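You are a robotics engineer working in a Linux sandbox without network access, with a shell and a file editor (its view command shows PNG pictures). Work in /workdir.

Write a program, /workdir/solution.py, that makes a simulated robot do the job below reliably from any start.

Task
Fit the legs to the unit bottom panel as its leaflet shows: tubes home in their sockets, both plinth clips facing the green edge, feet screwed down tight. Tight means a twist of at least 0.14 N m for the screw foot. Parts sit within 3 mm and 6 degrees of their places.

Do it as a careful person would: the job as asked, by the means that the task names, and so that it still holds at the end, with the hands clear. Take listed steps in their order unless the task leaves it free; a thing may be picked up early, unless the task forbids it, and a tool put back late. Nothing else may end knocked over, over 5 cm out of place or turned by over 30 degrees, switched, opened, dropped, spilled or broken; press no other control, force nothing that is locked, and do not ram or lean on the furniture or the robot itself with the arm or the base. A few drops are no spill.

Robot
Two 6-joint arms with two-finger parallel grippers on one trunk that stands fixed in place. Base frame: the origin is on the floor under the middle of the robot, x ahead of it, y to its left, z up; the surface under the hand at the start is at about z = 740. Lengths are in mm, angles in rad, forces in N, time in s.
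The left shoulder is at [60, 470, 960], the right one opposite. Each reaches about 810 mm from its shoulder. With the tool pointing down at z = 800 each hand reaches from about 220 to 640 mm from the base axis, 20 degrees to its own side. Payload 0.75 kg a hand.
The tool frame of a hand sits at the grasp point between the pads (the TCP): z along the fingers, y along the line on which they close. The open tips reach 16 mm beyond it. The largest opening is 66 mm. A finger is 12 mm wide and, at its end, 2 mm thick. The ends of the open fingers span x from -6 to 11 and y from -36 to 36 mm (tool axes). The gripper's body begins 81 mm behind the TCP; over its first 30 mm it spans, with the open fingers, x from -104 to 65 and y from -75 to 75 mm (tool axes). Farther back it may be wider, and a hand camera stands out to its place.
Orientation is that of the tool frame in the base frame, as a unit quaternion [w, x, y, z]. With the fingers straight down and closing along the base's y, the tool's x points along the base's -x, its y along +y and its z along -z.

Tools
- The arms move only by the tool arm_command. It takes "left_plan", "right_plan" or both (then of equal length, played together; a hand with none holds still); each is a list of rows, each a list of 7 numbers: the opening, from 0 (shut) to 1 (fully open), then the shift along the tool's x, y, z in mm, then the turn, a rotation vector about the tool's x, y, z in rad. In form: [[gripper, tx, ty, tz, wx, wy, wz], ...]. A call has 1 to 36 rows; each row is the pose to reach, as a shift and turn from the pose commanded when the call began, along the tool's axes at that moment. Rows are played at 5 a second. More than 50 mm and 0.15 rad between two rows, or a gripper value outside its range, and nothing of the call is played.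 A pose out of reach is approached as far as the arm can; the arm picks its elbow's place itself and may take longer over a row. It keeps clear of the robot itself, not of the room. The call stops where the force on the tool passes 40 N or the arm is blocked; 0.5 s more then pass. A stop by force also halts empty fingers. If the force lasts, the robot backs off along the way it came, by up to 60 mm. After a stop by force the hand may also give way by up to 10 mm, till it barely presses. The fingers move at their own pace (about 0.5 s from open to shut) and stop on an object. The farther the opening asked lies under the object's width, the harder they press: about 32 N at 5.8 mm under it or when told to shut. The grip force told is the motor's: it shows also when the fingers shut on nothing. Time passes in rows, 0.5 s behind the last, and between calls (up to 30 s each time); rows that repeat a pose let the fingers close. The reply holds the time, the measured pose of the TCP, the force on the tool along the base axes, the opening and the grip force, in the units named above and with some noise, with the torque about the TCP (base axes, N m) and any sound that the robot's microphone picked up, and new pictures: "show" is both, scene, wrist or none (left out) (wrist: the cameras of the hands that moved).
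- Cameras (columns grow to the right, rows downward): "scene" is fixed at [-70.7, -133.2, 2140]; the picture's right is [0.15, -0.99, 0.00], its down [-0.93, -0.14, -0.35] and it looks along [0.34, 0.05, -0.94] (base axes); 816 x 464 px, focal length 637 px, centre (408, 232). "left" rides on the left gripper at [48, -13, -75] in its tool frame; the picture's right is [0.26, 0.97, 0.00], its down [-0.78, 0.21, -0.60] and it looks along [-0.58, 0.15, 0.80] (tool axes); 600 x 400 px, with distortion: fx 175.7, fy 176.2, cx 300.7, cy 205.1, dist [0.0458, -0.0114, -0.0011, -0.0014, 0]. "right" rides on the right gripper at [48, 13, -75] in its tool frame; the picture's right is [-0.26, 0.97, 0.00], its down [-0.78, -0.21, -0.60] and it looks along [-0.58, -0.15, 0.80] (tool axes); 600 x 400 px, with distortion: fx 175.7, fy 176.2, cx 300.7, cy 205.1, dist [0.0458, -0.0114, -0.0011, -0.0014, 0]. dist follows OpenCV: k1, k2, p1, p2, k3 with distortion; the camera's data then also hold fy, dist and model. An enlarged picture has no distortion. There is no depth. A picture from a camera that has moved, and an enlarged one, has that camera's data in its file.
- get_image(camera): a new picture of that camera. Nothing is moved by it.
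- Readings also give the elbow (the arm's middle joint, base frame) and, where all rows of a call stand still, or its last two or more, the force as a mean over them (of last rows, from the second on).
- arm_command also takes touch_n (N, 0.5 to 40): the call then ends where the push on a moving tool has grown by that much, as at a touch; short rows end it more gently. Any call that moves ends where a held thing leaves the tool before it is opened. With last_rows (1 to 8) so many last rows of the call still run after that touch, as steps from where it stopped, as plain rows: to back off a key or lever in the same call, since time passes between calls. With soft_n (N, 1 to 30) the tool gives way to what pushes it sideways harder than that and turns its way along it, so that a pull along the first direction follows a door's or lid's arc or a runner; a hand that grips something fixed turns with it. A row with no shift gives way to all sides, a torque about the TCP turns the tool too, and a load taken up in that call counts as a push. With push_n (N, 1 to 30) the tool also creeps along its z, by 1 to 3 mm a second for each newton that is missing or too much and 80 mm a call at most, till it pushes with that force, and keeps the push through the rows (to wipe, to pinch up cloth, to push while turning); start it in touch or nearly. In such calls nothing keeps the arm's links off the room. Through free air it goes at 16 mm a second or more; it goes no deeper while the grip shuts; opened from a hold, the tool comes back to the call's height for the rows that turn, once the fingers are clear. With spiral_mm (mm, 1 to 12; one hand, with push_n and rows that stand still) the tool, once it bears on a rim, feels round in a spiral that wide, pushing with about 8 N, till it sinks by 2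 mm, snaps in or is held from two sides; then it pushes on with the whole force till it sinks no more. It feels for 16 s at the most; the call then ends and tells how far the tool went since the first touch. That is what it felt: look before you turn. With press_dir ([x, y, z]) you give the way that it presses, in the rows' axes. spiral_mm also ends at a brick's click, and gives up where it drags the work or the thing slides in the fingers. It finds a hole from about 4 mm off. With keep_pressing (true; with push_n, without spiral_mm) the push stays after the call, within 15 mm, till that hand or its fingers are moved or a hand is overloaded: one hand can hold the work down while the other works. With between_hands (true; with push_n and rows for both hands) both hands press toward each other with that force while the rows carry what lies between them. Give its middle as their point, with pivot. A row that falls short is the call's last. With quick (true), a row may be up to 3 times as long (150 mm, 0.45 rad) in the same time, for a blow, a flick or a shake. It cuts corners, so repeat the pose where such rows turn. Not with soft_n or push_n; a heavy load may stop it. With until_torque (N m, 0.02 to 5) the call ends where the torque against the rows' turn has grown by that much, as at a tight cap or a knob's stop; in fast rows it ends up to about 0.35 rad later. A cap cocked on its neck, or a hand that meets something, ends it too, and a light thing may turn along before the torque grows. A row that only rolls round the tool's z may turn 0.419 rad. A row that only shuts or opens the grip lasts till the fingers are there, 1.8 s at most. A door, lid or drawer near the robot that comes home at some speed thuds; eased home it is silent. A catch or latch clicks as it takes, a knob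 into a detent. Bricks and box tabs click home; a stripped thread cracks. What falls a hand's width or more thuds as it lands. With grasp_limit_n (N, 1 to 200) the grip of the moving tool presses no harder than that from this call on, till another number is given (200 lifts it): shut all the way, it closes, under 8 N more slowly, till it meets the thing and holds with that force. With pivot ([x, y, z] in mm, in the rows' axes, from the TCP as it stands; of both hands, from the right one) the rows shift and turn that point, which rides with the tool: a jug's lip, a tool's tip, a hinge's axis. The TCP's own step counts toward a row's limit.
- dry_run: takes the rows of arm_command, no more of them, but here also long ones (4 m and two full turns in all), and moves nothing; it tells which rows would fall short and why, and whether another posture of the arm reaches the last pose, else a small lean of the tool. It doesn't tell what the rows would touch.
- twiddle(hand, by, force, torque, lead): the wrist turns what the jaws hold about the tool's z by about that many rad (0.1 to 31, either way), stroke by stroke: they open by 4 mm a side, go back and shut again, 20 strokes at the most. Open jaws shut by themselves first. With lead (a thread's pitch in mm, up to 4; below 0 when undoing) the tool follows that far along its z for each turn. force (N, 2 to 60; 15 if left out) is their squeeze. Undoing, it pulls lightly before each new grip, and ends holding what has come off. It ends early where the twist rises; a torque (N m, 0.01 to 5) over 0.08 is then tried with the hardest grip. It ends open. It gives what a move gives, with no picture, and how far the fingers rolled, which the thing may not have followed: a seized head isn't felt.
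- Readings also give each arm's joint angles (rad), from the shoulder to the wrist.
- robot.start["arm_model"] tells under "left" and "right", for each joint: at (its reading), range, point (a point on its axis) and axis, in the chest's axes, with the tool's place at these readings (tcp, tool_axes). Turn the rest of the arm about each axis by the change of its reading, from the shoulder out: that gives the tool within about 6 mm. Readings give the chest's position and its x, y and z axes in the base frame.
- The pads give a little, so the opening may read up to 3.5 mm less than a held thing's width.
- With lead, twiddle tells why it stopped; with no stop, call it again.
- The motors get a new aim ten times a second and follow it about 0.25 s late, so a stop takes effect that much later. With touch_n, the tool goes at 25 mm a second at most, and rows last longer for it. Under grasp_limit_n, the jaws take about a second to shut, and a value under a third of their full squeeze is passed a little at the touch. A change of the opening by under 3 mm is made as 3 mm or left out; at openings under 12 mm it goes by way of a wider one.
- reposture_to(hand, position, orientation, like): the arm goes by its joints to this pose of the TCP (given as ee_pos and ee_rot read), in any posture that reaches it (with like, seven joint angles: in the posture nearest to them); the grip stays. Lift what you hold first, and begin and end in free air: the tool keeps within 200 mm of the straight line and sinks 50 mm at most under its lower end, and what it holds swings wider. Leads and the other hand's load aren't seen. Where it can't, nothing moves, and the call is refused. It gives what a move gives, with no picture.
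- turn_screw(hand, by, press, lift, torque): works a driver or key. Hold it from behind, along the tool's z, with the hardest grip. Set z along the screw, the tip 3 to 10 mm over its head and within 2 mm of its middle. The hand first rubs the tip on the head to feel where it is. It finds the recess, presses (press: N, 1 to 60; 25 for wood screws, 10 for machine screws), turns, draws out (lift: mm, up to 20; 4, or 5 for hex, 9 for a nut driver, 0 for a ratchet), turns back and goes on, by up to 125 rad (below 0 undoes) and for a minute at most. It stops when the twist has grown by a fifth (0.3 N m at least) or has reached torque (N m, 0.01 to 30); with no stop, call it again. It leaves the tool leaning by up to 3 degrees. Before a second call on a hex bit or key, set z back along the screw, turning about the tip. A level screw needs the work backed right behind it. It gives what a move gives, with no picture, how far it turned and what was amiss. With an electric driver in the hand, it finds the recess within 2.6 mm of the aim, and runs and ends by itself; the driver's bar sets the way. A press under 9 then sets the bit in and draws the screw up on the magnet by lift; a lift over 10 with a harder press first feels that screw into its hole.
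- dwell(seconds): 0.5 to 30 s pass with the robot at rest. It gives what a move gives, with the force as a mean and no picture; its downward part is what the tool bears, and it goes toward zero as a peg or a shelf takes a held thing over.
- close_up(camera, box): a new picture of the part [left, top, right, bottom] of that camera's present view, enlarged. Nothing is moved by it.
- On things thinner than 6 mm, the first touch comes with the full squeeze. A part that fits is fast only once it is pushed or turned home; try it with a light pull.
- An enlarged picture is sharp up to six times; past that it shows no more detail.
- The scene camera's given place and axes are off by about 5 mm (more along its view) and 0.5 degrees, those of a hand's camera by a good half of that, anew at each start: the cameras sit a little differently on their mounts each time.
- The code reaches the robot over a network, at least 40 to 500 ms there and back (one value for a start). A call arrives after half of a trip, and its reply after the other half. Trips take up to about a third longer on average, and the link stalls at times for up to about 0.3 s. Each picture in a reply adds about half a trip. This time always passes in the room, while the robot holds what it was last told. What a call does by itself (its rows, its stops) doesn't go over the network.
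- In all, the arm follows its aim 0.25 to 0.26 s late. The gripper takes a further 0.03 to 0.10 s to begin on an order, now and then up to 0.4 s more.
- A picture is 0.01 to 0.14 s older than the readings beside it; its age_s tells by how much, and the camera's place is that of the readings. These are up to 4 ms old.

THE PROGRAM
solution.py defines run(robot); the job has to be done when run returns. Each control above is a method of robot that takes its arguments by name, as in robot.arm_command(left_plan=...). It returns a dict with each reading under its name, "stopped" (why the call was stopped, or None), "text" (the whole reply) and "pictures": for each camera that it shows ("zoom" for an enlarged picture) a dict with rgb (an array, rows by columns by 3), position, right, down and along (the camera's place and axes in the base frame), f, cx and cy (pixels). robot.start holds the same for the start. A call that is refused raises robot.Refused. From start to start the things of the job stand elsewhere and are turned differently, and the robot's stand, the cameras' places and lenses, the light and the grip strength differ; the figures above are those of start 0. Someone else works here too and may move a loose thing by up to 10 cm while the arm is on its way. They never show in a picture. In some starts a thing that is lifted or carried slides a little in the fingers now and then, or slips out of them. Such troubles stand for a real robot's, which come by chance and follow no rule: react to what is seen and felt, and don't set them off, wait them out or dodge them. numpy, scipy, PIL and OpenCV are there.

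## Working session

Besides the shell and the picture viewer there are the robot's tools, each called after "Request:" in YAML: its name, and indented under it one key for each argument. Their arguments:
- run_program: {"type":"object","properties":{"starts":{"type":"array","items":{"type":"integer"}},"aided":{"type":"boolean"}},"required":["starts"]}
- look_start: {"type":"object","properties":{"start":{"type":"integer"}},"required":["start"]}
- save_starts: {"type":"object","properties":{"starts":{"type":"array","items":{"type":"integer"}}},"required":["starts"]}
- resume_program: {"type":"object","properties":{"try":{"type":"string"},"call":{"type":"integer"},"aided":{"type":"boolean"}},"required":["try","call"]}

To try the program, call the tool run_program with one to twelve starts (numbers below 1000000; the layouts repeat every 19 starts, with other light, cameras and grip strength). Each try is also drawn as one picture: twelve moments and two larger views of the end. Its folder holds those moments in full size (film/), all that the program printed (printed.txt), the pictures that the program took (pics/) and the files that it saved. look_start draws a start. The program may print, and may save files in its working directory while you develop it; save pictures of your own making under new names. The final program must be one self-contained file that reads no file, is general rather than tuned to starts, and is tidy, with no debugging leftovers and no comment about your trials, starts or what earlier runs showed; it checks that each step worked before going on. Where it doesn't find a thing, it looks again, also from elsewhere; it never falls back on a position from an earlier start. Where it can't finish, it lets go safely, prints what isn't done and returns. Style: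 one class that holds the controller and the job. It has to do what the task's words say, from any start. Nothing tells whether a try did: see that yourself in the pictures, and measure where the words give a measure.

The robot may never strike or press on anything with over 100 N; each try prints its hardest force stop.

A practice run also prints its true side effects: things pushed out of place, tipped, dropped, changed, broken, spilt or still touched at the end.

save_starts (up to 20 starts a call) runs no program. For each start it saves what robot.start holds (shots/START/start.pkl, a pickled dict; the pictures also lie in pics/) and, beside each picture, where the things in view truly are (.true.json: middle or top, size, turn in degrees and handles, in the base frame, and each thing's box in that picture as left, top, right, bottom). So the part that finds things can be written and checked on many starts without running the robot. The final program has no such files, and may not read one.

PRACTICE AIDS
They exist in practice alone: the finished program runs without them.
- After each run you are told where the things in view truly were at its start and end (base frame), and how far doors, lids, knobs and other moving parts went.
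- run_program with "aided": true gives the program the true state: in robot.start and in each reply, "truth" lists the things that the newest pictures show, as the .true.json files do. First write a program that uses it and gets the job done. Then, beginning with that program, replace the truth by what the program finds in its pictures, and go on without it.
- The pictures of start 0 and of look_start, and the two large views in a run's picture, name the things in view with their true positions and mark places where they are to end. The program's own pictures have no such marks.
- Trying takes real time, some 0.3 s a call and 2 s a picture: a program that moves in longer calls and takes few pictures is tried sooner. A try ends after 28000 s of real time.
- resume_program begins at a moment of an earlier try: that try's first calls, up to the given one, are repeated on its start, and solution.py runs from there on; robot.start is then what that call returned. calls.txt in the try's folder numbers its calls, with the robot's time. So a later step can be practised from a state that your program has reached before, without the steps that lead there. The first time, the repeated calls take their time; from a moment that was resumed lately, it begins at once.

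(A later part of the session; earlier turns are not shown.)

```bash
cd /workdir && cat src/55_travel.py src/60_route.py src/65_find.py
```

```text
    def set_opening(self, arm, opening):
        if abs(opening / FULL_OPENING - arm.grip) > 0.01:
            self.play(arm, [arm.sent], opening / FULL_OPENING)

    def raised(self, arm, T, height, inward=0.0):
        """A pose so much higher and nearer to the shoulder, and nearer still where the arm needs that."""
        toward = unit((arm.shoulder - moved(T, [0, 0, -arm.hand])) * [1, 1, 0])
        poses = np.array([shift(*(UP * height + toward * d)) @ T for d in inward + np.arange(0, 240, 3)])
        q, reach = angles_for(arm, poses)
        return poses[((reach > 12) & (q[:, 4] < arm.limits[4, 1] - 0.08)).argmax()]

    def skin_of(self, arm):
        """The hand's skin with what it holds."""
        return HAND + ([patch_of(moved(self.in_hand(arm), arm.held.part.kind.corners), 5.0)] if arm.held else [])

    def way_over(self, arm, T, ceiling, inward):
        """Motor angles along the legs of a way: up till all is over a ceiling, across, and down to T."""
        points = np.vstack([patch.points for patch in self.skin_of(arm)])

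        def lack(pose_):
            return max(0.0, ceiling - moved(pose_, points)[:, 2].min())
        up, down = ([q] + [self.motor_angles(arm, self.raised(arm, end, h)) for h in spaced(0, lack(end), 30)[1:]]
                    for q, end in ((arm.q, self.tool(arm)), (self.motor_angles(arm, T), T)))
        A, B, across = self.tool(arm, up[-1]), self.tool(arm, down[-1]), [up[-1]]
        for share in np.arange(1, 6) / 6:
            q = up[-1] + (down[-1] - up[-1]) * share
            on = self.tool(arm, q)
            if ceiling < SAFE_HEIGHT:
                on[:3, 3] = between(A, B, share)[:3, 3]
            q[:3] = self.motor_angles(arm, self.raised(arm, on, lack(on), inward * np.sin(np.pi * share)))[:3]
            across.append(q)
        return [np.array(leg) for leg in (up, across + [down[-1]], down[::-1]) if len(leg) > 1]

    def paced(self, arm, leg, pace):
        """The rows for a leg of a way, gentle at both ends; at a pace of 1 the arm goes as fast as it may."""
        poses = [chain(arm, q)[0] for q in leg]
        along = np.cumsum([0] + [np.max(np.divide(apart(A, B), (44, 0.135))) / pace + 1e-6 for A, B in zip(poses, poses[1:])])
        k = np.arange(int(along[-1] + 2.6))
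        shares = np.cumsum(np.minimum(1, 0.4 * np.minimum(k + 1, len(k) - k)))
        return np.transpose([np.interp(shares / shares[-1] * along[-1], along, joint) for joint in leg.T])

    def travel(self, arm, T, pace=1.0):
        """Takes the hand to a pose by the lowest way that is clear. A long way leads over all that may stand about."""
        skin, blocks, now = self.skin_of(arm), self.obstacles(), self.tool(arm)
        ways = [(SAFE_HEIGHT + h, inward, 8) for h, inward in ((0, 0), (25, 0), (55, 0), (55, 70), (95, 70), (120, 160))]
        if gap(now[:3, 3], T[:3, 3]) < 130 and apart(now, T)[1] < 0.6:
            ways = [(ceiling, 0, 0) for ceiling in (0, 790, 815, 840)] + ways
        options = []
        for ceiling, inward, margin in ways:
            legs = self.way_over(arm, T, ceiling, inward)
            poses = np.array([self.tool(arm, q) for q in [arm.q] + [q for leg in legs for q in self.paced(arm, leg, 0.4)]])
            room = room_left(skin, poses, blocks, arm.opening)
            options.append(((np.minimum(room[[0, -1]].min(0), margin) - room.min(0)).max(), legs))
            if options[-1][0] < 1:
                break
        lack, legs = min(options, key=lambda option: option[0])
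        if lack > 14:
            raise Trouble("no clear way")
        if not self.follow(arm, [q for leg in legs for q in self.paced(arm, leg, pace)] + [legs[-1][-1]]):
            raise Trouble("stopped on the way: " + self.reply["stopped"])
        self.learn_trailing(arm, 0.4)

    def rise(self, arm, height, speed=100.0):
        if not self.line(arm, self.raised(arm, self.tool(arm), height), speed):
            raise Trouble("stopped on the way up: " + self.reply["stopped"])

    def home(self, arm):
        return pose(attitude(0, 0), [280, 500 * arm.side, 1020])

    def make_way_for(self, arm):
        """Parks the other arm, or both."""
        for other in self.arms:
            if other is not arm and apart(self.tool(other), self.home(other))[0] > 80:
                self.travel(other, self.home(other))

    # ------------------------------------------------------------ planning

    def where(self, part):
        """A part's pose. That of a part on a socket is kept relative to the panel."""
        return part.T if part.socket is None else self.panel @ part.T

    def obstacles(self, without=None):
        blocks = bulk(SURROUNDINGS) + ([] if self.panel is None else bulk(PANEL, self.panel))
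        if self.board is not None:
            blocks += bulk(BOARD, self.board) + bulk(LEAFLET, self.leaflet)
        return blocks + [b for part in self.parts if part is not without for b in bulk(part.kind.hull, self.where(part))]

    def hold_costs(self, kind, places, blocks, rise=30.0):
        """Costs by place, arm, grasp and spin about the part's axis."""
        poses = np.array(places)[:, None, None] @ kind.spins @ kind.grasps[:, None]
        return np.stack([pose_costs(arm, poses, kind.openings[:, None], blocks, rise) for arm in self.arms], 1)

    def socket_costs(self, kind, socket):
        """Costs by arm and grasp of fitting a part. A hexagon may need any of 60 degrees of spin."""
        seat = self.panel @ shift(*SOCKETS[socket], kind.seat)
        costs = self.hold_costs(kind, [seat], self.obstacles(), kind.stroke + 20)[0]
        if kind is TUBES:
            costs = np.max([np.roll(costs, k, 2) for k in range(5)], 0)
            costs += [[np.exp(3 - h.lean / (7 * DEG)) if h.lean > 0 and h.T[2, 3] > 60 else np.inf] for h in kind.holds]
        return costs.min(2)

    def spare_places(self, kind, rests):
        """Free places on the panel and the board where a part can be put down in between."""
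        spots = [self.panel @ shift(x, y) for x in (-90, -45, 0, 45, 90) for y in (-35, 0, 35)]
        spots += [self.board @ shift(x, k * y) for x in (-110, -40, 30, 100) for y in (210, 290, 370) for k in (-1, 1)]
        blocks, places = self.obstacles(), []
        for spot in spots:
            higher = [b for b in blocks if b.T[2, 3] + b.half[2] > spot[2, 3] + 3]
            for rest in (rest.T for rest in rests):
                round_about = len(kind.spins) > 1 and abs(rest[2, 2]) > 0.99
                turned = np.array([spot @ upright([0, 0, 0], k * 20 * DEG) @ rest for k in range(1 if round_about else 18)])
                places += list(turned[room_left([patch_of(kind.corners, 12.0)], turned, higher).min(1) > 0])
        return places

    def urgencies(self, loose, at_hand):
        """A part on its way goes first; then a fallen one, while the panel has room, or one that hems it in."""
        places = [self.where(part) for part in loose]
        urgency = np.array([2 if part.moves else int(T[2, 2] < 0.9) for part, T in zip(loose, places)]) * at_hand
        for k in np.flatnonzero(~at_hand):
            urgency[[gap(places[k][:3, 3], T[:3, 3]) < 130 for T in places] & at_hand & (urgency == 0)] = 1
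        return urgency

    def plan_move(self, kind, socket):
        """The first move on the cheapest way of any loose part to a socket. Where no hand can do it in one
        go, the part is put down and taken anew."""
        loose = [part for part in self.parts if part.kind is kind and not part.done]
        if not loose:
            return None
        taking = np.array([self.hold_costs(kind, [self.where(part)], self.obstacles(part))[0].min(2) + part.failures
                           for part in loose])
        options, places = self.socket_costs(kind, socket)[None], [None]
        urgency = self.urgencies(loose, taking.min((1, 2)) < MOVE_COST)
        for rests in ([], kind.rests[:1], kind.rests[1:2]):
            spare = self.spare_places(kind, rests)
            if spare:
                options, places = np.vstack([options, self.hold_costs(kind, spare, self.obstacles()).min(3)]), places + spare
            onward = np.r_[0, np.full(len(places) - 1, np.inf)]
            for _ in range(3):
                best = (options + onward[:, None, None]).min(0)
                onward[1:] = (options[1:] + best).min((1, 2)) + MOVE_COST
            total = taking[:, None] + options + onward[:, None, None]
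            if total[urgency == urgency.max()].min() < (1.2 if not rests else 4) * MOVE_COST:
                break
        if not np.isfinite(total.min()):
            return None
        which = (total.min((1, 2, 3)) - 10 * MOVE_COST * urgency).argmin()
        stop, arm, grasp = np.unravel_index(total[which].argmin(), total.shape[1:])
        return Record(part=loose[which], arm=self.arms[arm], hold=kind.holds[grasp], index=(arm, grasp),
                      cost=total[which].min(), socket=None if stop else socket, T=places[stop])

    def part_on(self, socket, kind):
        return next((part for part in self.parts if part.socket == socket and part.kind is kind), None)

    # ------------------------------------------------------------ finding the parts

    def part_shapes(self, without=None):
        """The shapes and poses of the parts, held ones too, apart from one."""
        return ([(part.kind.outline, self.where(part)) for part in self.parts if part is not without]
                + [(arm.held.part.kind.outline, self.tool(arm) @ self.in_hand(arm)) for arm in self.arms
                   if arm.held and arm.held.part is not without])

    def scenery(self, without=None):
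        return [(BOARD, self.board), (PANEL, self.panel), (SURROUNDINGS[:1], np.eye(4))] + self.part_shapes(without)

    def floor_heights(self, spots, with_racks):
        """The height of what a part would stand on at each spot. An upright one goes into a rack's holes."""
        heights = np.full(len(spots), TABLE_Z)
        for block in bulk(BOARD[:3 if with_racks else 1], self.board) + bulk(PANEL[:1], self.panel):
            over = distances(block, np.c_[spots[:, :2], np.full(len(spots), block.T[2, 3])]) < 12
            heights[over] = np.maximum(heights[over], block.T[2, 3] + block.half[2])
        return heights

    def likely_spots(self, views, images, kind, area):
        """Spots in an area (a frame and its half sizes), best first, where something unknown stands out."""
        spots = area[0] @ grid_about(np.eye(4), (*area[1], 0), (8, 8, 1))
        spots[:, 2, 3] = self.floor_heights(spots[:, :3, 3], False)
        total, weight = 0.0, 0.5
        for view, image in zip(views, images):
            values, seen = values_at(view, image.spots, image.free, spots, np.outer(kind.probes, UP))
            seen = seen * nearness(view, spots[:, None, :3, 3])
            total, weight = total + np.sqrt(values) * seen, weight + seen
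        score, chosen = (total / weight).max(1), []
        for k in np.argsort(-score)[:np.count_nonzero(score > 0.15)]:
            if all(gap(spots[k, :3, 3], at) > 36 for at in chosen):
                chosen.append(spots[k, :3, 3])
        return chosen

    def taken(self, points):
        """Which of these points lie in or at a known part."""
        blocks = [b for part in self.parts for b in bulk(part.kind.hull, self.where(part))] + bulk(PANEL[1:], self.panel)
        return np.min([distances(b, points) for b in blocks], 0) < 12

    def identify(self, views, images, kind, at, rest):
        """The best match near a spot of a part that rests in a given way."""
        def merit(k):
            probes = values_at(views[k], images[k].free, images[k].free, shift(*at)[None], kind.corners)[1]
            return probes.mean() * nearness(views[k], at)
        chosen = [k for k in sorted(range(len(views)), key=merit)[::-1][:4] if merit(k) > 0.15]
        if not chosen:
            return Record(score=0.0)
        views, images = [views[k] for k in chosen], [images[k] for k in chosen]
        spots = grid_about(shift(*at), (32, 32, 0), (4, 4, 1))[:, :3, 3]
        spots[:, 2] = self.floor_heights(spots, rest.T[2, 2] < 0.99)
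        scores, poses = sweep(views, images, kind.outline, spots, [upright([0, 0, 0], a) @ rest.T for a in rest.yaws])
        scores[self.taken(poses[:, :3, :3] @ kind.middle + poses[:, :3, 3])] = 0
        doubts = sum(gap(at, phantom) < 40 for phantom in self.phantoms)
        return Record(score=scores.max() - rest.rarity - 0.1 * doubts, T=poses[scores.argmax()], views=views)

    def find_parts(self, views, kind, area):
        """Looks in an area for the parts of a kind that are missing: upright ones first, and sure matches first."""
        def add(matches, least):
            for match in sorted(matches, key=lambda m: -m.score):
                if match.score > least and self.missing(kind) and not self.taken(moved(match.T, kind.middle)):
                    T = fit(match.views, kind.outline, match.T, level_doubt(kind, match.T, 4.0, 0.15), self.scenery(), (4, 2)).T
                    self.add_part(kind, T)
                    self.trace(kind, match, T, True)
        known = [(PANEL[1:], self.panel), (LEAFLET, self.leaflet)] + self.part_shapes()
        images, matches = [search_images(view, known, kind.cue) for view in views], []
        spots = self.likely_spots(views, images, kind, area)[:20]
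        for rest in kind.rests:
            if self.missing(kind):
                matches += [self.identify(views, images, kind, at, rest) for at in spots if not self.taken(at + 15 * UP)]
                add(matches, SURE_MATCH)
        add(matches, FAIR_MATCH)

    def add_part(self, kind, T, socket=None):
        self.parts.append(Record(kind=kind, T=T, socket=socket, done=False, tight=False, moves=0, inspected=False,
                                 failures=np.zeros((2, len(kind.holds)))))
        return self.parts[-1]

    def missing(self, kind):
        return kind.count - sum(part.kind is kind for part in self.parts + [a.held.part for a in self.arms if a.held])

    def refit(self, part, views, mm=4.0, height=1.5):
        """Measures a known part anew, and gives the fit."""
        kind, T = part.kind, self.where(part)
        found = locate(views, kind.outline, T, level_doubt(kind, T, mm, 0.1, height), self.scenery(part))
        if found.presence > PRESENT:
            part.T = found.T if part.socket is None else inverse(self.panel) @ found.T
        return found

    def in_plain_sight(self, view, part):
        points, eye = moved(self.where(part), part.kind.corners), view.T[:3, 3]
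        distance = np.linalg.norm(points - eye, axis=1)
        clear = cast(self.part_shapes(part) + [(PANEL[1:], self.panel)] + view.screens, eye, unit(points - eye))[0] > distance
        return distance.mean() < 340 and (clear & in_picture(view, project(view, points), 10)).mean() > 0.8

    def review(self, view, but=None):
        """Measures the loose parts that are in plain sight, and forgets those that are not there."""
        loose = [part for part in self.parts if part.socket is None and part is not but]
        gone = [part for part in loose if self.in_plain_sight(view, part) and self.refit(part, [view]).presence < ABSENT]
        for part in gone:
            self.forget(part)

    def forget(self, part):
        self.last_seen = self.where(part)[:3, 3]
        self.parts = [other for other in self.parts if other is not part]

    def look_about(self, arm, outlooks):
        """Views from poses given by their place beside the panel's middle, their heading and their lean."""
        self.make_way_for(arm)
        views = []
        for x, y, z, heading, lean in outlooks:
            T = pose(attitude(arm.side * heading * DEG, lean * DEG), self.panel[:3, 3] + [x, arm.side * y, z])
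            self.travel(arm, self.raised(arm, T, 0))
            views.append(self.picture(arm))
            self.sight_panel(views[-1:])
        return views

    def find_panel(self, views, looks):
        """Guesses the panel's place from some views, and measures it from the outlooks of arms.
        Gives the new views. Of its two ends, the one nearer to the former green edge is taken for that."""
        for attempt in range(3):
            guess = max((guess_panel(self.placed(view)) for view in views), key=lambda guess: guess[1])[0]
            if self.panel is not None and guess[:3, 0] @ self.panel[:3, 0] < 0:
                guess = guess @ upright([0, 0, 0], np.pi)
            self.panel = guess
            self.doubt_panel(20.0, 0.1)
            views = [view for arm, outlooks in looks for view in self.look_about(arm, outlooks)]
            if sum(view.sighted for view in views) > len(views) / 2:
                return [self.placed(view) for view in views]
        raise Trouble("the panel was not found")

    def survey(self):
        """Finds the panel, the board, the leaflet and the parts, and with that learns both arms' errors."""
        views = [self.view_of(self.robot.start["pictures"][arm.name], arm) for arm in self.arms]
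        views.append(self.view_of(self.robot.start["pictures"]["scene"]))
        for arm in self.arms:
            self.take_posture(arm, self.home(arm))
        views = self.find_panel(views + [self.picture()], [(arm, OUTLOOKS) for arm in self.arms[::-1]])
        if sum(green_edge_lead(view, self.panel) for view in views) < 0:
            signs = np.ones(len(self.state))
            signs[self.PANEL] = -1, -1, 1
            self.panel, self.doubt = self.panel @ upright([0, 0, 0], np.pi), self.doubt * np.outer(signs, signs)
        board = find_board(views, self.panel[:3, 3])
        self.board, self.leaflet = board, find_leaflet(views, board)
        for kind in KINDS:
            self.find_parts(views, kind, (self.board @ shift(70), (240, 480)))

    def search(self):
        """Looks for the missing parts, first on the side where one was last seen."""
        views = []
        for arm in sorted(self.arms, key=lambda arm: gap(arm.shoulder, self.last_seen)):
            for outlooks in (OUTLOOKS, MORE_OUTLOOKS):
                if any(self.missing(kind) for kind in KINDS):
                    for view in self.look_about(arm, outlooks):
                        self.review(view)
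                        views.append(view)
                    for kind in KINDS:
                        if self.missing(kind):
                            self.find_parts([self.placed(view) for view in views], kind, (shift(470), (290, 620)))
```

```bash
cd /workdir && cat src/70_handle.py src/75_screw.py src/80_job.py
```

```text
    # ------------------------------------------------------------ taking and placing

    def see(self, arm, points):
        """A picture from a hand's camera with a close-up of some points, with the panel sighted if it shows."""
        views = [self.picture(arm)]
        views += filter(None, [self.close_up(views[0], points)])
        self.sight_panel(views)
        return views

    def surround(self, kind, T):
        return moved(T, kind.middle + 1.25 * (kind.corners - kind.middle))

    def look_from(self, arm, grasp, points):
        T = grasp @ shift(z=-LOOK_DISTANCE)
        self.travel(arm, self.raised(arm, T, max(0.0, SAFE_HEIGHT - T[2, 3])))
        return self.see(arm, points)

    def inspect(self, arm, part, grasp, mm=4.0, height=1.5):
        """Looks at a part from behind a grasp, and measures it and its neighbours."""
        views = self.look_from(arm, grasp, self.surround(part.kind, self.where(part)))
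        if views[0].amiss and part.socket is not None:
            raise Trouble("the panel is not where it was")
        if all(self.refit(part, views, k * mm, k * height).presence < (ABSENT if part.done else PRESENT) for k in (1, 2.5)):
            self.forget(part)
            self.phantoms += [] if part.inspected else [self.last_seen]
            raise Trouble(f"a {part.kind.name} is not where it was")
        part.inspected = True
        self.review(views[0], part)
        return views

    def tell_ends(self, tube, views):
        """Finds which end of a lying tube is the hexagonal one. Tells whether it is the one that was thought."""
        ends = [tube.T, tube.T @ pose(rot([np.pi, 0, 0]), [0, 0, TUBE_LENGTH])]
        shares = [self.fit_hexagon(views, T, self.scenery(tube)).share for T in ends]
        self.trace3(shares)
        tube.T = ends[int(shares[1] > shares[0] + 0.02)]
        return tube.T is ends[0]

    def best_spin(self, arm, poses, opening, blocks, rise):
        costs = pose_costs(arm, poses, opening, blocks, rise, 5.0)
        if not np.isfinite(costs.min()):
            raise Trouble("no room for the hand")
        return (costs + [0.3 * apart(self.tool(arm), T)[1] for T in poses]).argmin()

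    def grasp_of(self, arm, part, hold):
        poses = self.where(part) @ part.kind.spins @ hold.T
        return poses[self.best_spin(arm, poses, hold.width + LEAST_PLAY, self.obstacles(part), 30)]

    def best_opening(self, T, hold, without=None):
        """The opening that leaves the fingers the most room on both their sides."""
        openings = np.arange(min(FULL_OPENING, hold.width + 28), hold.width + LEAST_PLAY - 3, -3)
        room = room_left(HAND[:2], np.array([T] * len(openings)), self.obstacles(without), openings)
        return openings[(np.minimum(room, (openings[:, None] - hold.width) / 2 - 2).clip(None, 9).sum(1)).argmax()]

    def gripping(self, arm, hold):
        return max(hold.width - 4.5, 1.0) < arm.opening < hold.width + 1.5

    def grasp(self, arm, part, hold):
        """Goes to a part, looks at it and shuts the fingers on it."""
        self.make_way_for(arm)
        known = len(self.parts)
        views = self.inspect(arm, part, self.grasp_of(arm, part, hold))
        if len(self.parts) < known:
            raise Trouble("something has been moved")
        if part.kind is TUBES and self.where(part)[2, 2] < 0.5 and not self.tell_ends(part, views):
            raise Trouble("a tube lies the other way round")
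        T = self.grasp_of(arm, part, hold)
        self.set_opening(arm, self.best_opening(T, hold, part))
        self.travel(arm, T, 0.5)
        self.settle(arm, T, 1.8, tries=2)
        self.set_opening(arm, 0)
        if not self.gripping(arm, hold):
            self.let_go(arm, hold)
            raise Trouble(f"the fingers missed a {part.kind.name}")
        G = inverse(self.tool(arm)) @ self.where(part)
        G[1, 3] -= (inverse(self.tool(arm)) @ T)[1, 3]
        self.forget(part)
        arm.held = Record(part=part, hold=hold, shape=part.kind.outline, from_camera=inverse(self.mount(arm)) @ G,
                          measured=False)

    def let_go(self, arm, hold):
        self.set_opening(arm, min(self.best_opening(self.tool(arm), hold), 6 * hold.width))
        arm.held = None

    def measure_hold(self, arm, views):
        """Finds how the held part sits in the fingers. What was measured before stands unless the picture
        speaks clearly against it."""
        held, kind = arm.held, arm.held.part.kind
        if not self.gripping(arm, held.hold):
            raise Trouble(f"the {kind.name} has slipped")
        T, others = views[0].T @ held.from_camera, self.scenery(held.part)
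        prior = carried_doubt(kind, inverse(self.in_hand(arm)), SLIDE)
        found = locate(views, held.shape, T, prior, others, 1.5)
        if found.share < 0.7:
            found = max(found, locate(views, held.shape, T, 9 * prior, others, 1.5), key=lambda found: found.share)
        if held.measured:
            same = fit(views, held.shape, T, prior / 200, others, (4, 3), 1.5)
            found = same if same.share > found.share - 0.08 else found
        self.trace4(arm, found, T)
        if found.presence < PRESENT:
            raise Trouble(f"the {kind.name} does not show in the fingers")
        held.from_camera, held.measured = inverse(views[0].T) @ found.T, True

    def fit_hexagon(self, views, T, others):
        prior = np.array([1.5, 1.5, 1.5, 0.02, 0.02, 0.25])
        return max((fit(views, TUBE, T @ upright([0, 0, 0], a * DEG), prior, others, (10, 5, 3), 1.5) for a in (0, 20, 40)),
                   key=lambda found: found.share)

    def measure_hexagon(self, arm, views):
        """Finds how the hexagon of the held tube is turned."""
        found = self.fit_hexagon(views, views[0].T @ arm.held.from_camera, self.scenery(arm.held.part))
        arm.held.from_camera, arm.held.shape = inverse(views[0].T) @ found.T, TUBE

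    def see_hold(self, arm, more=()):
        """Looks at the held part, and at some more points, and measures how it is held."""
        views = self.see(arm, [*self.surround(arm.held.part.kind, self.tool(arm) @ self.in_hand(arm)), *more])
        self.measure_hold(arm, views)
        return views

    def pick(self, move):
        arm, part = move.arm, move.part
        self.grasp(arm, part, move.hold)
        self.rise(arm, 35 + (0 if part.socket is None else part.kind.stroke))
        views = self.see_hold(arm)
        if part.kind is TUBES and move.socket is not None:
            self.measure_hexagon(arm, views)

    def seat_of(self, kind, socket):
        """Where a part comes to sit on a socket. Clips and feet go by the top of the tube there."""
        at = SOCKETS[socket] if kind is TUBES else moved(self.part_on(socket, TUBES).T, [0, 0, TUBE_LENGTH])[:2]
        return self.panel @ shift(*at, kind.seat)

    def carry(self, arm, place, spins, height):
        """Carries the held part to so high over a place. Gives the spin about its axis that suits the arm best."""
        poses = place @ spins @ inverse(self.in_hand(arm))
        best = self.best_spin(arm, poses, arm.held.hold.width + LEAST_PLAY, self.obstacles(), height - 5)
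        self.travel(arm, self.raised(arm, poses[best], height))
        return spins[best]

    def release(self, arm, T, socket):
        """Lets the held part go, which is then at the pose T, and looks at it."""
        part, hold = arm.held.part, arm.held.hold
        if not self.gripping(arm, hold):
            raise Trouble(f"the {part.kind.name} has slipped")
        grasp = T @ inverse(self.in_hand(arm))
        self.let_go(arm, hold)
        part.T, part.socket, part.moves = T if socket is None else inverse(self.panel) @ T, socket, part.moves + 1
        part.failures[:] = 0
        self.parts.append(part)
        self.inspect(arm, part, grasp, *((4.0, 1.5) if socket is None else (1.5, 4.0)))

    def put_down(self, arm, place):
        """Stands or lays the held part at a place."""
        place = place @ self.carry(arm, place, arm.held.part.kind.spins, 20)
        self.see_hold(arm, self.surround(arm.held.part.kind, place))
        goal = place @ inverse(self.in_hand(arm))
        self.travel(arm, shift(z=7) @ goal, 0.3)
        self.line(arm, shift(z=-1) @ goal, 45, free=False)
        self.release(arm, place, None)

    def aim(self, arm, socket, spin):
        """Looks at the held part and at what it goes on. Gives the tool's pose with the part seated."""
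        kind, tube = arm.held.part.kind, self.part_on(socket, TUBES)
        views = self.see_hold(arm, self.surround(kind, shift(z=kind.stroke / 2) @ self.seat_of(kind, socket) @ spin))
        sure = views[0].sighted
        if kind is not TUBES and not views[0].amiss:
            found = self.refit(tube, views, 0.8 if sure else 2.0)
            if sure and found.seen > 60 and found.presence < ABSENT:
                self.forget(tube)
                raise Trouble("a tube is not in its socket")
            sure = sure or found.presence > PRESENT
        if not sure:
            raise Trouble("the panel is not where it was")
        return self.seat_of(kind, socket) @ spin @ inverse(self.in_hand(arm))

    def lower(self, arm, goal, stroke):
        """Takes the held part straight down, in stages, from just over its entry. Gives how far it has gone in."""
        def depth():
            return stroke - ((self.tool(arm) - goal) @ self.in_hand(arm))[2, 3]
        for wanted in (5.0, 12.0, stroke + 1):
            free = self.line(arm, shift(z=depth() - wanted) @ self.tool(arm), 25 if wanted < 13 else 45, free=False)
            if not free or depth() < wanted / 2:
                break
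        return depth()

    def put_on(self, arm, socket):
        """Fits the held part on a socket. Where it catches on the rim, the next try aims a little to one side."""
        part, kind = arm.held.part, arm.held.part.kind
        spin = self.carry(arm, self.seat_of(kind, socket), kind.spins[::4] if kind is TUBES else kind.spins, kind.stroke + 20)
        for attempt in range(7):
            goal, end = self.aim(arm, socket, spin), self.in_hand(arm)[:3, 3]
            if gap(moved(self.tool(arm), end), moved(goal, end)) > 8:
                self.travel(arm, self.raised(arm, goal, kind.stroke + 20), 0.3)
                continue
            self.run_up(arm, shift(*(1.1 * (attempt > 1) * flat(2.4 * attempt) + (kind.stroke + 3) * UP)) @ goal, end)
            depth = self.lower(arm, goal, kind.stroke)
            self.doubt_panel(1.0, 0.005)
            if depth > 0.6 * kind.stroke:
                self.release(arm, goal @ self.in_hand(arm), socket)
                part.done = self.seated(part)
                return
            self.rise(arm, depth + 15, 60)
        raise Trouble(f"the {kind.name} does not go on")

    def seated(self, part):
        """Whether a part on a socket is down on its seat, and a clip faces the green edge."""
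        return part.T[2, 3] < part.kind.seat + 3.5 and (part.kind is not CLIPS or abs(bearing(part.T[:3, 0])) < 3.5 * DEG)

    # ------------------------------------------------------------ screwing

    def turning_window(self, foot):
        """The arm and the grasps, clockwise round a foot, that make the quickest stroke. Where an upright hand
        does not reach, a leaning one swings round the foot."""
        blocks, options = self.obstacles(foot), []
        for lean in range(0, 60, 5):
            grasps = np.array([hold((0, 0, 37), -heading, lean, 5, 2 * FOOT_RADIUS).T for heading in range(0, 720, 5)])
            poses = self.panel @ shift(*foot.T[:2, 3], THREAD_END) @ grasps
            for arm in self.arms:
                good = pose_costs(arm, poses, FULL_OPENING, blocks, 25) < 18
                good[1:] &= np.abs(np.diff(angles_for(arm, poses)[0], axis=0)).max(1) < 0.3
                for run in np.split(np.arange(len(good)), np.flatnonzero(~good)):
                    if len(run) > 5:
                        seconds = 3 / ((len(run) - 2) * 5 * DEG) + (3.0 + lean / 40 if lean else 1.0)
                        options.append((seconds, arm, grasps[run[1:]]))
        if not options:
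            raise Trouble("no hand can turn the foot")
        return min(options, key=lambda option: option[0])[1:]

    def swing(self, arm, foot, grasp, angle, sink=0.0, stride=0.4, **options):
        """Turns the hand clockwise about a foot's axis, from a grasp on, by so much a row at most.
        Tells whether nothing stopped it."""
        if grasp[2, 2] < -0.999:
            return self.play(arm, [arm.sent @ upright([0, 0, 0], a) for a in spaced(0, angle, stride)[1:]], **options)
        axis = self.panel @ shift(*foot.T[:3, 3])
        leg = [self.motor_angles(arm, axis @ upright([0, 0, -sink * share], -angle * share) @ grasp)
               for share in np.linspace(0, 1, 13)]
        return self.follow(arm, self.paced(arm, np.array(leg), min(1.0, stride / 0.135)), **options)

    def screw(self, arm, foot, grasps, most):
        """Turns a foot on, stroke by stroke, by about that angle at most, and tells whether it came up tight.
        A quick stroke that is stopped springs back and undoes a little, so slow ones with the hardest grip follow."""
        window, turned, slow_until = (len(grasps) - 1) * 5 * DEG, 0.0, 0.0
        self.set_opening(arm, FULL_OPENING)
        self.travel(arm, self.panel @ shift(*foot.T[:3, 3]) @ grasps[0], 0.5)
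        while turned < max(most, slow_until):
            slow = turned < slow_until
            angle = min(window, SLOW_TURN) if slow else window
            sink = min(angle * PITCH / (2 * np.pi), foot.T[2, 3] - THREAD_END)
            self.settle(arm, self.panel @ shift(*foot.T[:3, 3]) @ grasps[0], 1.5, 1.5, tries=2)
            self.set_opening(arm, 0 if slow else TURNING_GRIP)
            if not self.gripping(arm, FEET.holds[0]):
                raise Trouble("the fingers missed the foot")
            before = bearing(self.tool(arm)[:3, 1])
            free = self.swing(arm, foot, grasps[0], angle, sink, 3 * DEG if slow else 0.4,
                              until_torque=TIGHT_TWIST if slow else RISING_TWIST)
            twisted = not free and "torque" in self.reply["stopped"]
            if not free:
                angle = (before - bearing(self.tool(arm)[:3, 1]) + 0.2) % (2 * np.pi) - 0.2
                slow_until = turned + angle + SLOW_TURN
            turned += max(angle, 5 * DEG)
            self.trace2(arm, angle, free)
            foot.T[2, 3] = max(THREAD_END, foot.T[2, 3] - angle * PITCH / (2 * np.pi))
            self.set_opening(arm, FULL_OPENING)
            if slow and not free:
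                return twisted
            if not self.swing(arm, foot, upright([0, 0, 0], -angle) @ grasps[0], -angle):
                raise Trouble("stopped between two strokes: " + self.reply["stopped"])
        return False

    def tighten(self, socket):
        """Screws a foot down. It counts as tight when the twist has stopped it and it is seen at the thread's end."""
        foot, times_tight = self.part_on(socket, FEET), 0
        arm, grasps = self.turning_window(foot)
        self.make_way_for(arm)
        for attempt in range(5):
            self.inspect(arm, foot, self.panel @ shift(*foot.T[:3, 3]) @ grasps[len(grasps) // 2 * (attempt == 0)])
            left = foot.T[2, 3] - THREAD_END
            if times_tight and left < 0.5 + 1.5 * times_tight:
                foot.tight = True
                return
            tight = self.screw(arm, foot, grasps, (max(left, 0) / PITCH + 0.9) * 2 * np.pi)
            times_tight = times_tight + 1 if tight else 0
            self.doubt_panel(3.0, 0.02)
        raise Trouble("the foot does not come up tight")

    # ------------------------------------------------------------ after a mishap

    def set_aside(self, arm):
        """Puts the held part down at the free place that is easiest to reach as it is held."""
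        kind, hold = arm.held.part.kind, arm.held.hold
        places = np.array(self.spare_places(kind, kind.rests[:2]))
        poses = places[:, None] @ kind.spins @ inverse(self.in_hand(arm))
        costs = pose_costs(arm, poses, hold.width + LEAST_PLAY, self.obstacles(), 20, 5.0).min(1)
        self.put_down(arm, places[(costs + 6 * (places[:, 2, 3] < PANEL_Z - 1) + 12 * (places[:, 2, 2] < 0.9)).argmin()])

    def lay_down(self, arm):
        """Lowers what is held, unseen, till it touches a free place, and lets it go."""
        kind, hold, now = arm.held.part.kind, arm.held.hold, self.tool(arm)
        places = self.spare_places(kind, kind.rests[1:2]) or [self.panel]
        place = min(places, key=lambda T: gap(T[:3, 3], now[:3, 3]) + 10 * abs(T[2, 3] - PANEL_Z - 15))
        corners = moved(now @ self.in_hand(arm), kind.corners)
        floor = moved(place, kind.corners)[:, 2].min()
        T = shift(*(moved(place, kind.middle) - corners.mean(0))[:2], floor - corners[:, 2].min()) @ now
        self.travel(arm, self.raised(arm, T, 40), 0.5)
        self.line(arm, T, 25, free=False, touch_n=10)
        self.last_seen = T[:3, 3]
        self.let_go(arm, hold)

    def draw_back(self, arm):
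        """Lifts a hand clear of all parts. An empty one first opens, in case it is shut on something fixed."""
        if arm.held and not self.gripping(arm, arm.held.hold):
            self.last_seen, arm.held = self.tool(arm)[:3, 3], None
        if not arm.held and arm.grip < 0.99:
            self.set_opening(arm, min(FULL_OPENING, arm.opening + 12))
        lowest = moved(self.tool(arm), np.vstack([patch.points for patch in self.skin_of(arm)]))[:, 2].min()
        if lowest < PANEL_Z + 145:
            self.rise(arm, PANEL_Z + 150 - lowest, 60)

    def check_panel(self, arm):
        """Makes sure where the panel is, and finds it anew if it has been moved."""
        self.doubt_panel(4.0, 0.03)
        views = self.look_about(arm, OUTLOOKS[-1:])
        if not views[0].sighted:
            views = self.find_panel(views + [self.picture()], [(arm, OUTLOOKS[::3])])
        self.review(views[-1])

    def recover(self):
        """Gets both hands empty and clear, and the panel's place sure again."""
        for arm in self.arms:
            self.draw_back(arm)
        arm = min(self.arms, key=lambda arm: gap(self.tool(arm)[:3, 3], self.panel[:3, 3]) - 1000 * bool(arm.held))
        self.check_panel(arm)
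        if arm.held:
            arm.held.part.failures += 0.5
            self.set_aside(arm) if arm.held.part.failures.min() < 1.4 else self.lay_down(arm)

    def persist(self, action):
        """Does a step, and after a mishap puts things in order and does it again."""
        reason = None
        for attempt in range(ATTEMPTS):
            try:
                if reason and self.board is not None:
                    self.recover()
                return action()
            except (Trouble, self.robot.Refused) as trouble:
                self.trace5(trouble)
                reason = str(trouble)
        raise Trouble(reason)

    def give_up(self):
        """Puts down what is held and takes the hands away, as far as that can be done."""
        for arm in self.arms:
            for action in (self.draw_back, self.lay_down, self.draw_back):
                with suppress(Trouble, self.robot.Refused):
                    if arm.held or action == self.draw_back:
                        action(arm)
        with suppress(Trouble, self.robot.Refused):
            self.make_way_for(None)

    # ------------------------------------------------------------ the job

    def fitted(self, kind, socket):
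        part = self.part_on(socket, kind)
        return part is not None and part.done

    def steps_left(self):
        """The leaflet's steps that are not done. Within each, sockets far from where its parts lie go first."""
        def remoteness(socket, arm):
            return 0.0 if self.panel is None else gap(moved(self.panel, [*SOCKETS[socket], 0]), arm.shoulder)
        return [(kind, socket) for kind, arm in ((TUBES, self.arms[0]), (CLIPS, self.arms[0]), (FEET, self.arms[1]))
                for socket in sorted(range(kind.count), key=lambda socket: -remoteness(socket, arm))
                if not self.fitted(kind, socket) or (kind is FEET and not self.part_on(socket, kind).tight)]

    def look_on(self, kind, socket):
        """Looks whether a missing part sits on a socket, as one does that slips out of the fingers there."""
        costs = self.socket_costs(kind, socket)
        arm, grasp = np.unravel_index(costs.argmin(), costs.shape)
        arm, seat = self.arms[arm], self.seat_of(kind, socket) @ shift(z=-5 * (kind is FEET))
        self.make_way_for(arm)
        T = self.grasp_of(arm, Record(kind=kind, T=seat, socket=None), kind.holds[grasp])
        views = self.look_from(arm, T, self.surround(kind, seat))
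        if views[0].amiss:
            raise Trouble("the panel is not where it was")
        part = self.add_part(kind, inverse(self.panel) @ seat, socket)
        if self.refit(part, views, 1.5, 5.0).presence > PRESENT + 0.06:
            part.done = self.seated(part)
        else:
            self.parts.pop()

    def bring(self, kind, socket):
        """Gets a part of a kind onto a socket. A grasp that has failed is less likely to be chosen again."""
        for attempt in range(6):
            if self.missing(kind) and self.part_on(socket, kind) is None:
                self.look_on(kind, socket)
            if self.fitted(kind, socket):
                return
            self.search()
            move = self.plan_move(kind, socket)
            if move is None:
                raise Trouble(f"no {kind.name} is within reach")
            move.part.failures[move.index] += 4
            self.pick(move)
            if move.socket is None:
                self.put_down(move.arm, move.T)
            else:
                self.put_on(move.arm, socket)
        raise Trouble(f"no {kind.name} gets to its socket")

    def next_step(self):
        for kind, socket in self.steps_left()[:1]:
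            self.bring(kind, socket)
            if kind is FEET:
                self.tighten(socket)

    def do_job(self):
        try:
            if self.board is None:
                self.persist(self.survey)
            for _ in range(2 * len(self.steps_left())):
                self.persist(self.next_step)
            self.persist(lambda: self.make_way_for(None))
        except Trouble as trouble:
            print("Stopping:", trouble)
            self.give_up()
        for kind, socket in self.steps_left():
            print(f"Not done: the {kind.name} at socket {socket + 1}")
```

```bash
cd /workdir && cat work/devtail.py work/sum.sh work/ctx.sh work/ed.py work/x3.py work/dev.py; ls; ls work
```

```text
import pickle, time, traceback, os, io
np.set_printoptions(precision=1,suppress=True,linewidth=200)
_LOG=open('log.txt','w')
_D=[0]
def log(*a):
    print(' '*_D[0]+' '.join(str(x) for x in a),file=_LOG); _LOG.flush()
class _P(pickle.Pickler):
    def persistent_id(s,o):
        for n,k in (('TUBES',TUBES),('CLIPS',CLIPS),('FEET',FEET)):
            if o is k: return n
class _U(pickle.Unpickler):
    def persistent_load(s,n): return globals()[n]
def _dumps(o):
    b=io.BytesIO(); _P(b).dump(o); return b.getvalue()
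def _state(J): return {k:v for k,v in J.__dict__.items() if k!='robot' and k!='reply' and not callable(v)}
class Rec:
    def __init__(s, robot):
        s.r = robot; s.start = robot.start; s.Refused = robot.Refused; s.file=open('log.pkl','wb'); pickle.dump(('start', {}, robot.start, None, 0),s.file); s.job=None; s.truth=robot.start.get('truth'); s.n=0; s.t=0; s.np=0
    def __getattr__(s, n):
        f = getattr(s.r, n)
        def g(**k):
            snap=s.job and n in ('get_image','close_up') and _dumps(_state(s.job))
            s.n+=1
            r = f(**k); pickle.dump((n, k, r, snap, s.n),s.file); s.t=r.get('time_s',s.t); s.np+=bool(snap)
            if r.get('truth') and n!='close_up': s.truth=r['truth']
            if r.get('stopped'): log('#%d STOPPED'%s.n,r['stopped'][:230])
            for key in r:
                if 'sound' in key or 'heard' in key: log('#%d'%s.n,key,r[key])
            return r
        return g
    def save(s):
        s.file.close()
    def mark(s,name=None,**extra):
        open('mark_%s.pkl'%(name or s.n),'wb').write(_dumps((s.n,_state(s.job),extra))); log('MARK',s.n,'t=%d'%s.t)
    def restore(s,path):
        s.n,d,extra=_U(open(path,'rb')).load(); J=LegFitter.__new__(LegFitter); J.__dict__.update(d); J.robot=s; J.reply=s.start; s.job=J; return J,extra
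def true_panel(things):
    t=[t for t in things if t['name']=='unit bottom panel'][0]
    return upright([*t['centre'][:2],PANEL_Z],(t['yaw']+90)*DEG)
_NAMES=dict(tube='leg tube',clip='plinth clip',foot='screw foot')
def _truth(J,kind,T):
    """believed minus true middle (panel-relative), and the truth"""
    th=J.robot.truth
    if not th: return ''
    try: J._tp=true_panel(th)[:3,3]
    except IndexError: pass
    c=moved(T,kind.middle)-(J.panel[:3,3]-getattr(J,'_tp',J.panel[:3,3]))
    ts=[t for t in th if t['name']==_NAMES[kind.name]]
    if not ts: return 'no truth'
    t=min(ts,key=lambda t:np.linalg.norm(t['centre']-c)); s='err%s tilt %d/%s'%(c-t['centre'],np.arccos(min(1,T[2,2]))/DEG,t['tilt'])
    if T[2,2]>.9 and kind is not FEET: s+=' yawerr %.1f'%(wrap(bearing(T[:3,0])/DEG-t['yaw']-90,60 if kind is TUBES else 360))
    return s
def _wrap(name,before=None,after=None,indent=False):
    f=getattr(LegFitter,name,None)
    if f is None: return
    def g(J,*a,**k):
        c=before(J,*a,**k) if before else None
        _D[0]+=indent
        try: r=f(J,*a,**k)
        finally: _D[0]-=indent
        if after: after(J,r,c,*a,**k)
        return r
    setattr(LegFitter,name,g)
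_last=[None]
_locate=locate
def locate(*a,**k):
    r=_locate(*a,**k); _last[0]=r; r.d=twist_of(inverse(a[2])@r.T)*[1,1,1,57,57,57]; return r
def _f(): r=_last[0]; return '%.2f %.2f/%d %s'%(r.share,r.presence,r.seen,r.d)
def _miss(J,arm,T,pt=(0,0,0)): return np.r_[moved(J.tool(arm),pt)-moved(T,pt),apart(J.tool(arm),T)[1]/DEG]
LegFitter.trace=lambda J,kind,m,T,added: added and log('found',kind.name,'%.2f'%m.score,moved(T,kind.middle),'up %.1f'%T[2,2])
LegFitter.trace2=lambda J,a,angle,free: log('#%d stroke %d'%(J.robot.n,angle/DEG),free,'F',a.force,'M',a.torque*100,'t',J.robot.t)
_wrap('turning_window',None,lambda J,r,c,f:log('window',r[0].name,'lean %d'%(np.arccos(-r[1][0][2,2]-1e-12)/DEG),5*len(r[1])))
_wrap('bring',lambda J,kind,s:log('BRING',kind.name,s),indent=True)
_wrap('plan_move',lambda J,*a:J.robot.mark(),lambda J,m,c,*a:log('plan',m and (m.arm.name,'lean %d w %d'%(m.hold.lean/DEG,m.hold.width),'cost %.1f'%m.cost,moved(J.where(m.part),m.part.kind.middle),'->',m.socket,None if m.T is None else moved(m.T,m.part.kind.middle))))
def _thread(J,s):
    th=J.robot.truth
    if not th: return None
    at=moved(J.panel,[*SOCKETS[s],0]); g=lambda n:[t for t in th if t['name']==n and gap(t['centre'],at)<16]
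    return g('screw foot')[0]['yaw']-g('leg tube')[0]['yaw'] if g('screw foot') and g('leg tube') else None
_TH={}
def _t0(J,s): J.robot.mark(); log('TIGHTEN',s); _TH.setdefault(s,_thread(J,s))
_wrap('tighten',_t0,lambda J,r,c,s:log('thread',None if _TH[s] is None or _thread(J,s) is None else wrap(_thread(J,s)-_TH[s],360),'left %.1f'%(J.part_on(s,FEET).T[2,3]-THREAD_END)),indent=True)
_wrap('search',lambda J:any(J.missing(k) for k in KINDS) and log('SEARCH',[J.missing(k) for k in KINDS]),indent=True)
_wrap('recover',lambda J:log('RECOVER'),indent=True)
LegFitter.trace3=lambda J,s: log('ends',np.round(s,2).tolist())
LegFitter.trace4=lambda J,a,f,T: log('hold %.2f/%d'%(f.share,f.seen),twist_of(inverse(T)@f.T)*[1,1,1,57,57,57],_truth(J,a.held.part.kind,f.T))
_T=[0,6]
def _t5(J,t):
    log('TROUBLE #%d'%J.robot.n,str(t)[:150]); _T[0]+=1
    if _T[0]>_T[1]: raise RuntimeError('too many troubles')
LegFitter.trace5=_t5
_wrap('look_on',lambda J,k,s:log('LOOK_ON',k.name,s),indent=True)
_wrap('put_on',lambda J,*a:log('put_on #%d'%J.robot.n),indent=True)
_wrap('put_down',lambda J,*a:log('put_down #%d'%J.robot.n),indent=True)
_wrap('seated',None,lambda J,r,c,p:log('seated',p.kind.name,r,p.T[:3,3]-[*SOCKETS[p.socket],p.kind.seat],'yaw %.1f'%(bearing(p.T[:3,0])/DEG)))
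_wrap('run_up',lambda J,*a:J.robot.n,lambda J,r,c,a,T,pt:log('run_up',J.robot.n-c,_miss(J,a,T,pt)))
_wrap('sight_panel',None,lambda J,r,c,v:log('#%d panel'%J.robot.n,v[0].sighted,_f()))
_wrap('refit',None,lambda J,r,c,p,v,*a:log('refit' if len(v)>1 else ' other',p.kind.name,_f(),_truth(J,p.kind,J.where(p))))
_wrap('measure_hexagon',None,lambda J,r,c,a,v:log('hex',_truth(J,TUBES,J.tool(a)@J.in_hand(a))))
_wrap('settle',lambda J,a,T,*x,**k:(J.robot.n,_miss(J,a,T,k.get('point',(0,0,0)))),lambda J,r,c,a,T,*x,**k:log('settle',c[1],'->',J.robot.n-c[0],_miss(J,a,T,k.get('point',(0,0,0)))))
_wrap('lower',None,lambda J,r,c,a,T,s:log('#%d lower'%J.robot.n,r>.6*s,a.held.part.kind.name,_miss(J,a,T,J.in_hand(a)[:3,3]),'F',a.force))
_wrap('set_opening',lambda J,a,o:J.robot.n,lambda J,r,c,a,o:J.robot.n>c and log('opening',o,a.opening,J.reply[a.name+'_finger_force']))
def run(robot):
    rb=Rec(robot); t0=time.process_time()
    try: experiment(rb)
    except Exception: log(traceback.format_exc()); print(traceback.format_exc()[-200:])
    finally:
        rb.save(); log('END calls',rb.n,'pics',rb.np,'t',rb.t,'cpu %d'%(time.process_time()-t0))
        if rb.job: rb.mark('end')
def experiment(rb):
    J=LegFitter(rb); rb.job=J; J.do_job()
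#!/bin/bash
# sum.sh 022: one line per start + troubles
cd /workdir/runs; for r in $(ls -d $1_* | sort -V); do f=$r/log.txt
echo "$r $(grep END $f | cut -d' ' -f3,7,9) miss:$(grep -c 'lower False' $f) search:$(grep -c SEARCH $f) thread:$(grep thread $f | awk '{printf "%s/%s ",$2,$4}') clip:$(grep 'seated clip' $f | awk '{printf "%s ",$NF}')"
grep "TROUBLE\|Error" $f | cut -c1-110 | sed 's/^ */   /' | head -7; done
#!/bin/bash
# ctx.sh run pattern before after
grep -v "MARK\|panel True" /workdir/runs/$1/log.txt | sed 's/array(//g; s/  */ /g; s/; the commanded.*//' | grep -m1 -B$3 -A$4 -- "$2" | cut -c1-135
def edit(p,pairs):
    p='/workdir/'+p; s=open(p).read()
    for a,b in pairs:
        assert s.count(a)==1,(p,a,s.count(a))
        s=s.replace(a,b)
    open(p,'w').write(s)
def swap(p,a,b,new):
    """replace from marker a up to marker b (None: the end)"""
    p='/workdir/'+p; s=open(p).read(); i=s.index(a); j=len(s) if b is None else s.index(b,i+1)
    open(p,'w').write(s[:i]+new+s[j:])

def experiment(rb):
    J,_=rb.restore(MARK); J.do_job()
import glob, pickle, json, time, sys, os
import numpy as np
np.set_printoptions(precision=2,suppress=True,linewidth=200)
_src=''.join(open(_f).read() for _f in sorted(glob.glob('/workdir/src/[0-8]*.py')))
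open('/tmp/all_src.py','w').write(_src)
exec(compile(_src,'/tmp/all_src.py','exec'))
def load_pic(path):
    p=json.load(open(path[:-4]+'.json')); p['rgb']=cv2.imread(path)[:,:,::-1].copy(); return p
def draw(view,things,scale=1,others=(),im=None,col=(0,255,0),spacing=2.0):
    if im is None: im=cv2.resize((view.rgb[:,:,::-1]**0.7*255).astype(np.uint8),None,fx=scale,fy=scale,interpolation=cv2.INTER_CUBIC)
    for shape,T in things:
        e=visible_edges(view,shape,T,others,spacing)
        for u,v in project(view,moved(T,e.points)): cv2.circle(im,(int(((u+.5)*scale-.5)*16),int(((v+.5)*scale-.5)*16)),10,col,-1,cv2.LINE_AA,4)
    return im
def tile(ims,cols,out):
    h=max(i.shape[0] for i in ims); w=max(i.shape[1] for i in ims); rows=(len(ims)+cols-1)//cols
    M=np.zeros((rows*h,cols*w,3),np.uint8)
    for k,i in enumerate(ims):
        y,x=divmod(k,cols); M[y*h:y*h+i.shape[0],x*w:x*w+i.shape[1]]=i
    cv2.imwrite(out,M)
def read_pose(r,h):
    w,x,y,z=r[h+'_ee_rot']; return pose(Rotation.from_quat([x,y,z,w]).as_matrix(),r[h+'_ee_pos'])
def true_panel(things):
    t=[t for t in things if t['name']=='unit bottom panel'][0]
    return upright([*t['centre'][:2],PANEL_Z],(t['yaw']+90)*DEG)
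def load_mark(path):
    n,d,extra=pickle.load(open(path,'rb')); J=LegFitter.__new__(LegFitter); J.__dict__.update(d); return J,extra
def load_log(run):
    f=open(run+'/log.pkl','rb'); out=[]
    while f.peek(1):
        e=pickle.load(f)
        if isinstance(e,list): return e
        out.append(e)
    return out
def load_survey(run,mark='mark_end.pkl'):
    J,_=load_mark(run+'/'+mark); lg=load_log(run); views=[]; truth={}
    for i,(n,k,r,snap) in enumerate(lg):
        for t in r.get('truth') or []:
            if not any(t['name']==o['name'] and gap(t['centre'],o['centre'])<5 for o in truth.values()): truth[len(truth)]=t
        if n=='get_image':
            c=k['camera']; a=None if c=='scene' else J.arms[c=='right']
            if a: a.opening=snap['opening'][c=='right']
            views.append(J.view_of(r['pictures'][c],a))
    truth=list(truth.values()); D=J.panel@inverse(true_panel(truth)); D=shift(*(J.panel[:3,3]-true_panel(truth)[:3,3]))
    return J,views,truth,D
def ortho(view,T,x0,x1,y0,y1,res=1.0):
    X,Y=np.meshgrid(np.arange(x1,x0,-res),np.arange(y1,y0,-res),indexing='ij')
    return (sample(view.rgb,project(view,moved(T,np.stack([X,Y,0*X],-1))))[:,:,::-1]**0.8*255).astype(np.uint8).copy()
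def grid(im,x0,x1,y0,y1,res,st=20):
    for x in range(int(np.ceil(x0/st))*st,x1,st):
        r=int((x1-x)/res); cv2.line(im,(0,r),(im.shape[1],r),(255,255,0) if x%100 else (0,0,255),1) if x%100==0 else cv2.line(im,(0,r),(12,r),(255,255,0),1); cv2.putText(im,str(x),(12,r+3),0,0.35,(255,255,0))
    for y in range(int(np.ceil(y0/st))*st,y1,st):
        c=int((y1-y)/res); cv2.line(im,(c,0),(c,im.shape[0] if y%100==0 else 12),(0,0,255),1); cv2.putText(im,str(y),(c-10,22),0,0.33,(255,255,0))
    return im
import io
class _U(pickle.Unpickler):
    def persistent_load(s,n): return globals()[n]
_logs={}
def getlog(run):
    if run not in _logs: _logs.clear(); _logs[run]={e[4]:e for e in load_log('/workdir/runs/'+run)}
    return _logs[run]
def replay(run,n):
    """state and views of the look whose last picture is call n"""
    lg=getlog(run)
    while not lg[n][3]: n-=1
    es=[lg[n-1],lg[n]] if lg[n][0]=='close_up' else [lg[n]]
    J=LegFitter.__new__(LegFitter); J.__dict__.update(_U(io.BytesIO(es[0][3])).load())
    for p in J.parts+[a.held.part for a in J.arms if a.held]: pass
    c=es[0][1]['camera']; arm=None if c=='scene' else J.arms[c=='right']
    views=[J.view_of(list(e[2]['pictures'].values())[0],arm) for e in es]
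    J.truth=es[0][2].get('truth'); return J,arm,views
def getmark(run,n):
    k,d,extra=_U(open('/workdir/runs/%s/mark_%s.pkl'%(run,n),'rb')).load(); J=LegFitter.__new__(LegFitter); J.__dict__.update(d); return J
def bright(view,g=0.6,scale=1):
    return cv2.resize((view.rgb[:,:,::-1]**g*255).astype(np.uint8),None,fx=scale,fy=scale,interpolation=cv2.INTER_CUBIC)
for _n in ('trace','trace2','trace3','trace4','trace5'): setattr(LegFitter,_n,lambda *a:None)
__pycache__
pics
runs
shots
snap
solution.py
src
start0
work
a.png
a1.py
a2.py
a3.py
a4.py
a5.py
a6.py
a7.py
a8.py
a9.py
b.png
b1.py
b2.py
b3.py
b4.py
b5.py
b6.py
base.py
build.sh
c1.py
c2.py
c3.py
c4.py
c5.py
c6.py
c7.py
c8.py
cal.pkl
ctx.sh
d1.py
dev.py
devtail.py
e1.py
e10.py
e2.py
e3.py
e4.py
e5.py
e6.py
e7.py
e8.py
e9.py
ed.py
ex.py
g1.py
g10.py
g2.py
g3.py
g4.py
g5.py
g6.py
g7.py
g8.py
g9.py
h1.py
h2.py
lg.sh
m0.png
m1.png
m2.png
m3.png
m4.png
mont.py
par.sh
s1.py
sum.sh
survey.py
truths.pkl
v1.py
v2.py
v3.py
v4.py
v5.py
v6.py
v7.py
vis0.py
x1.py
x2.py
x3.py
```

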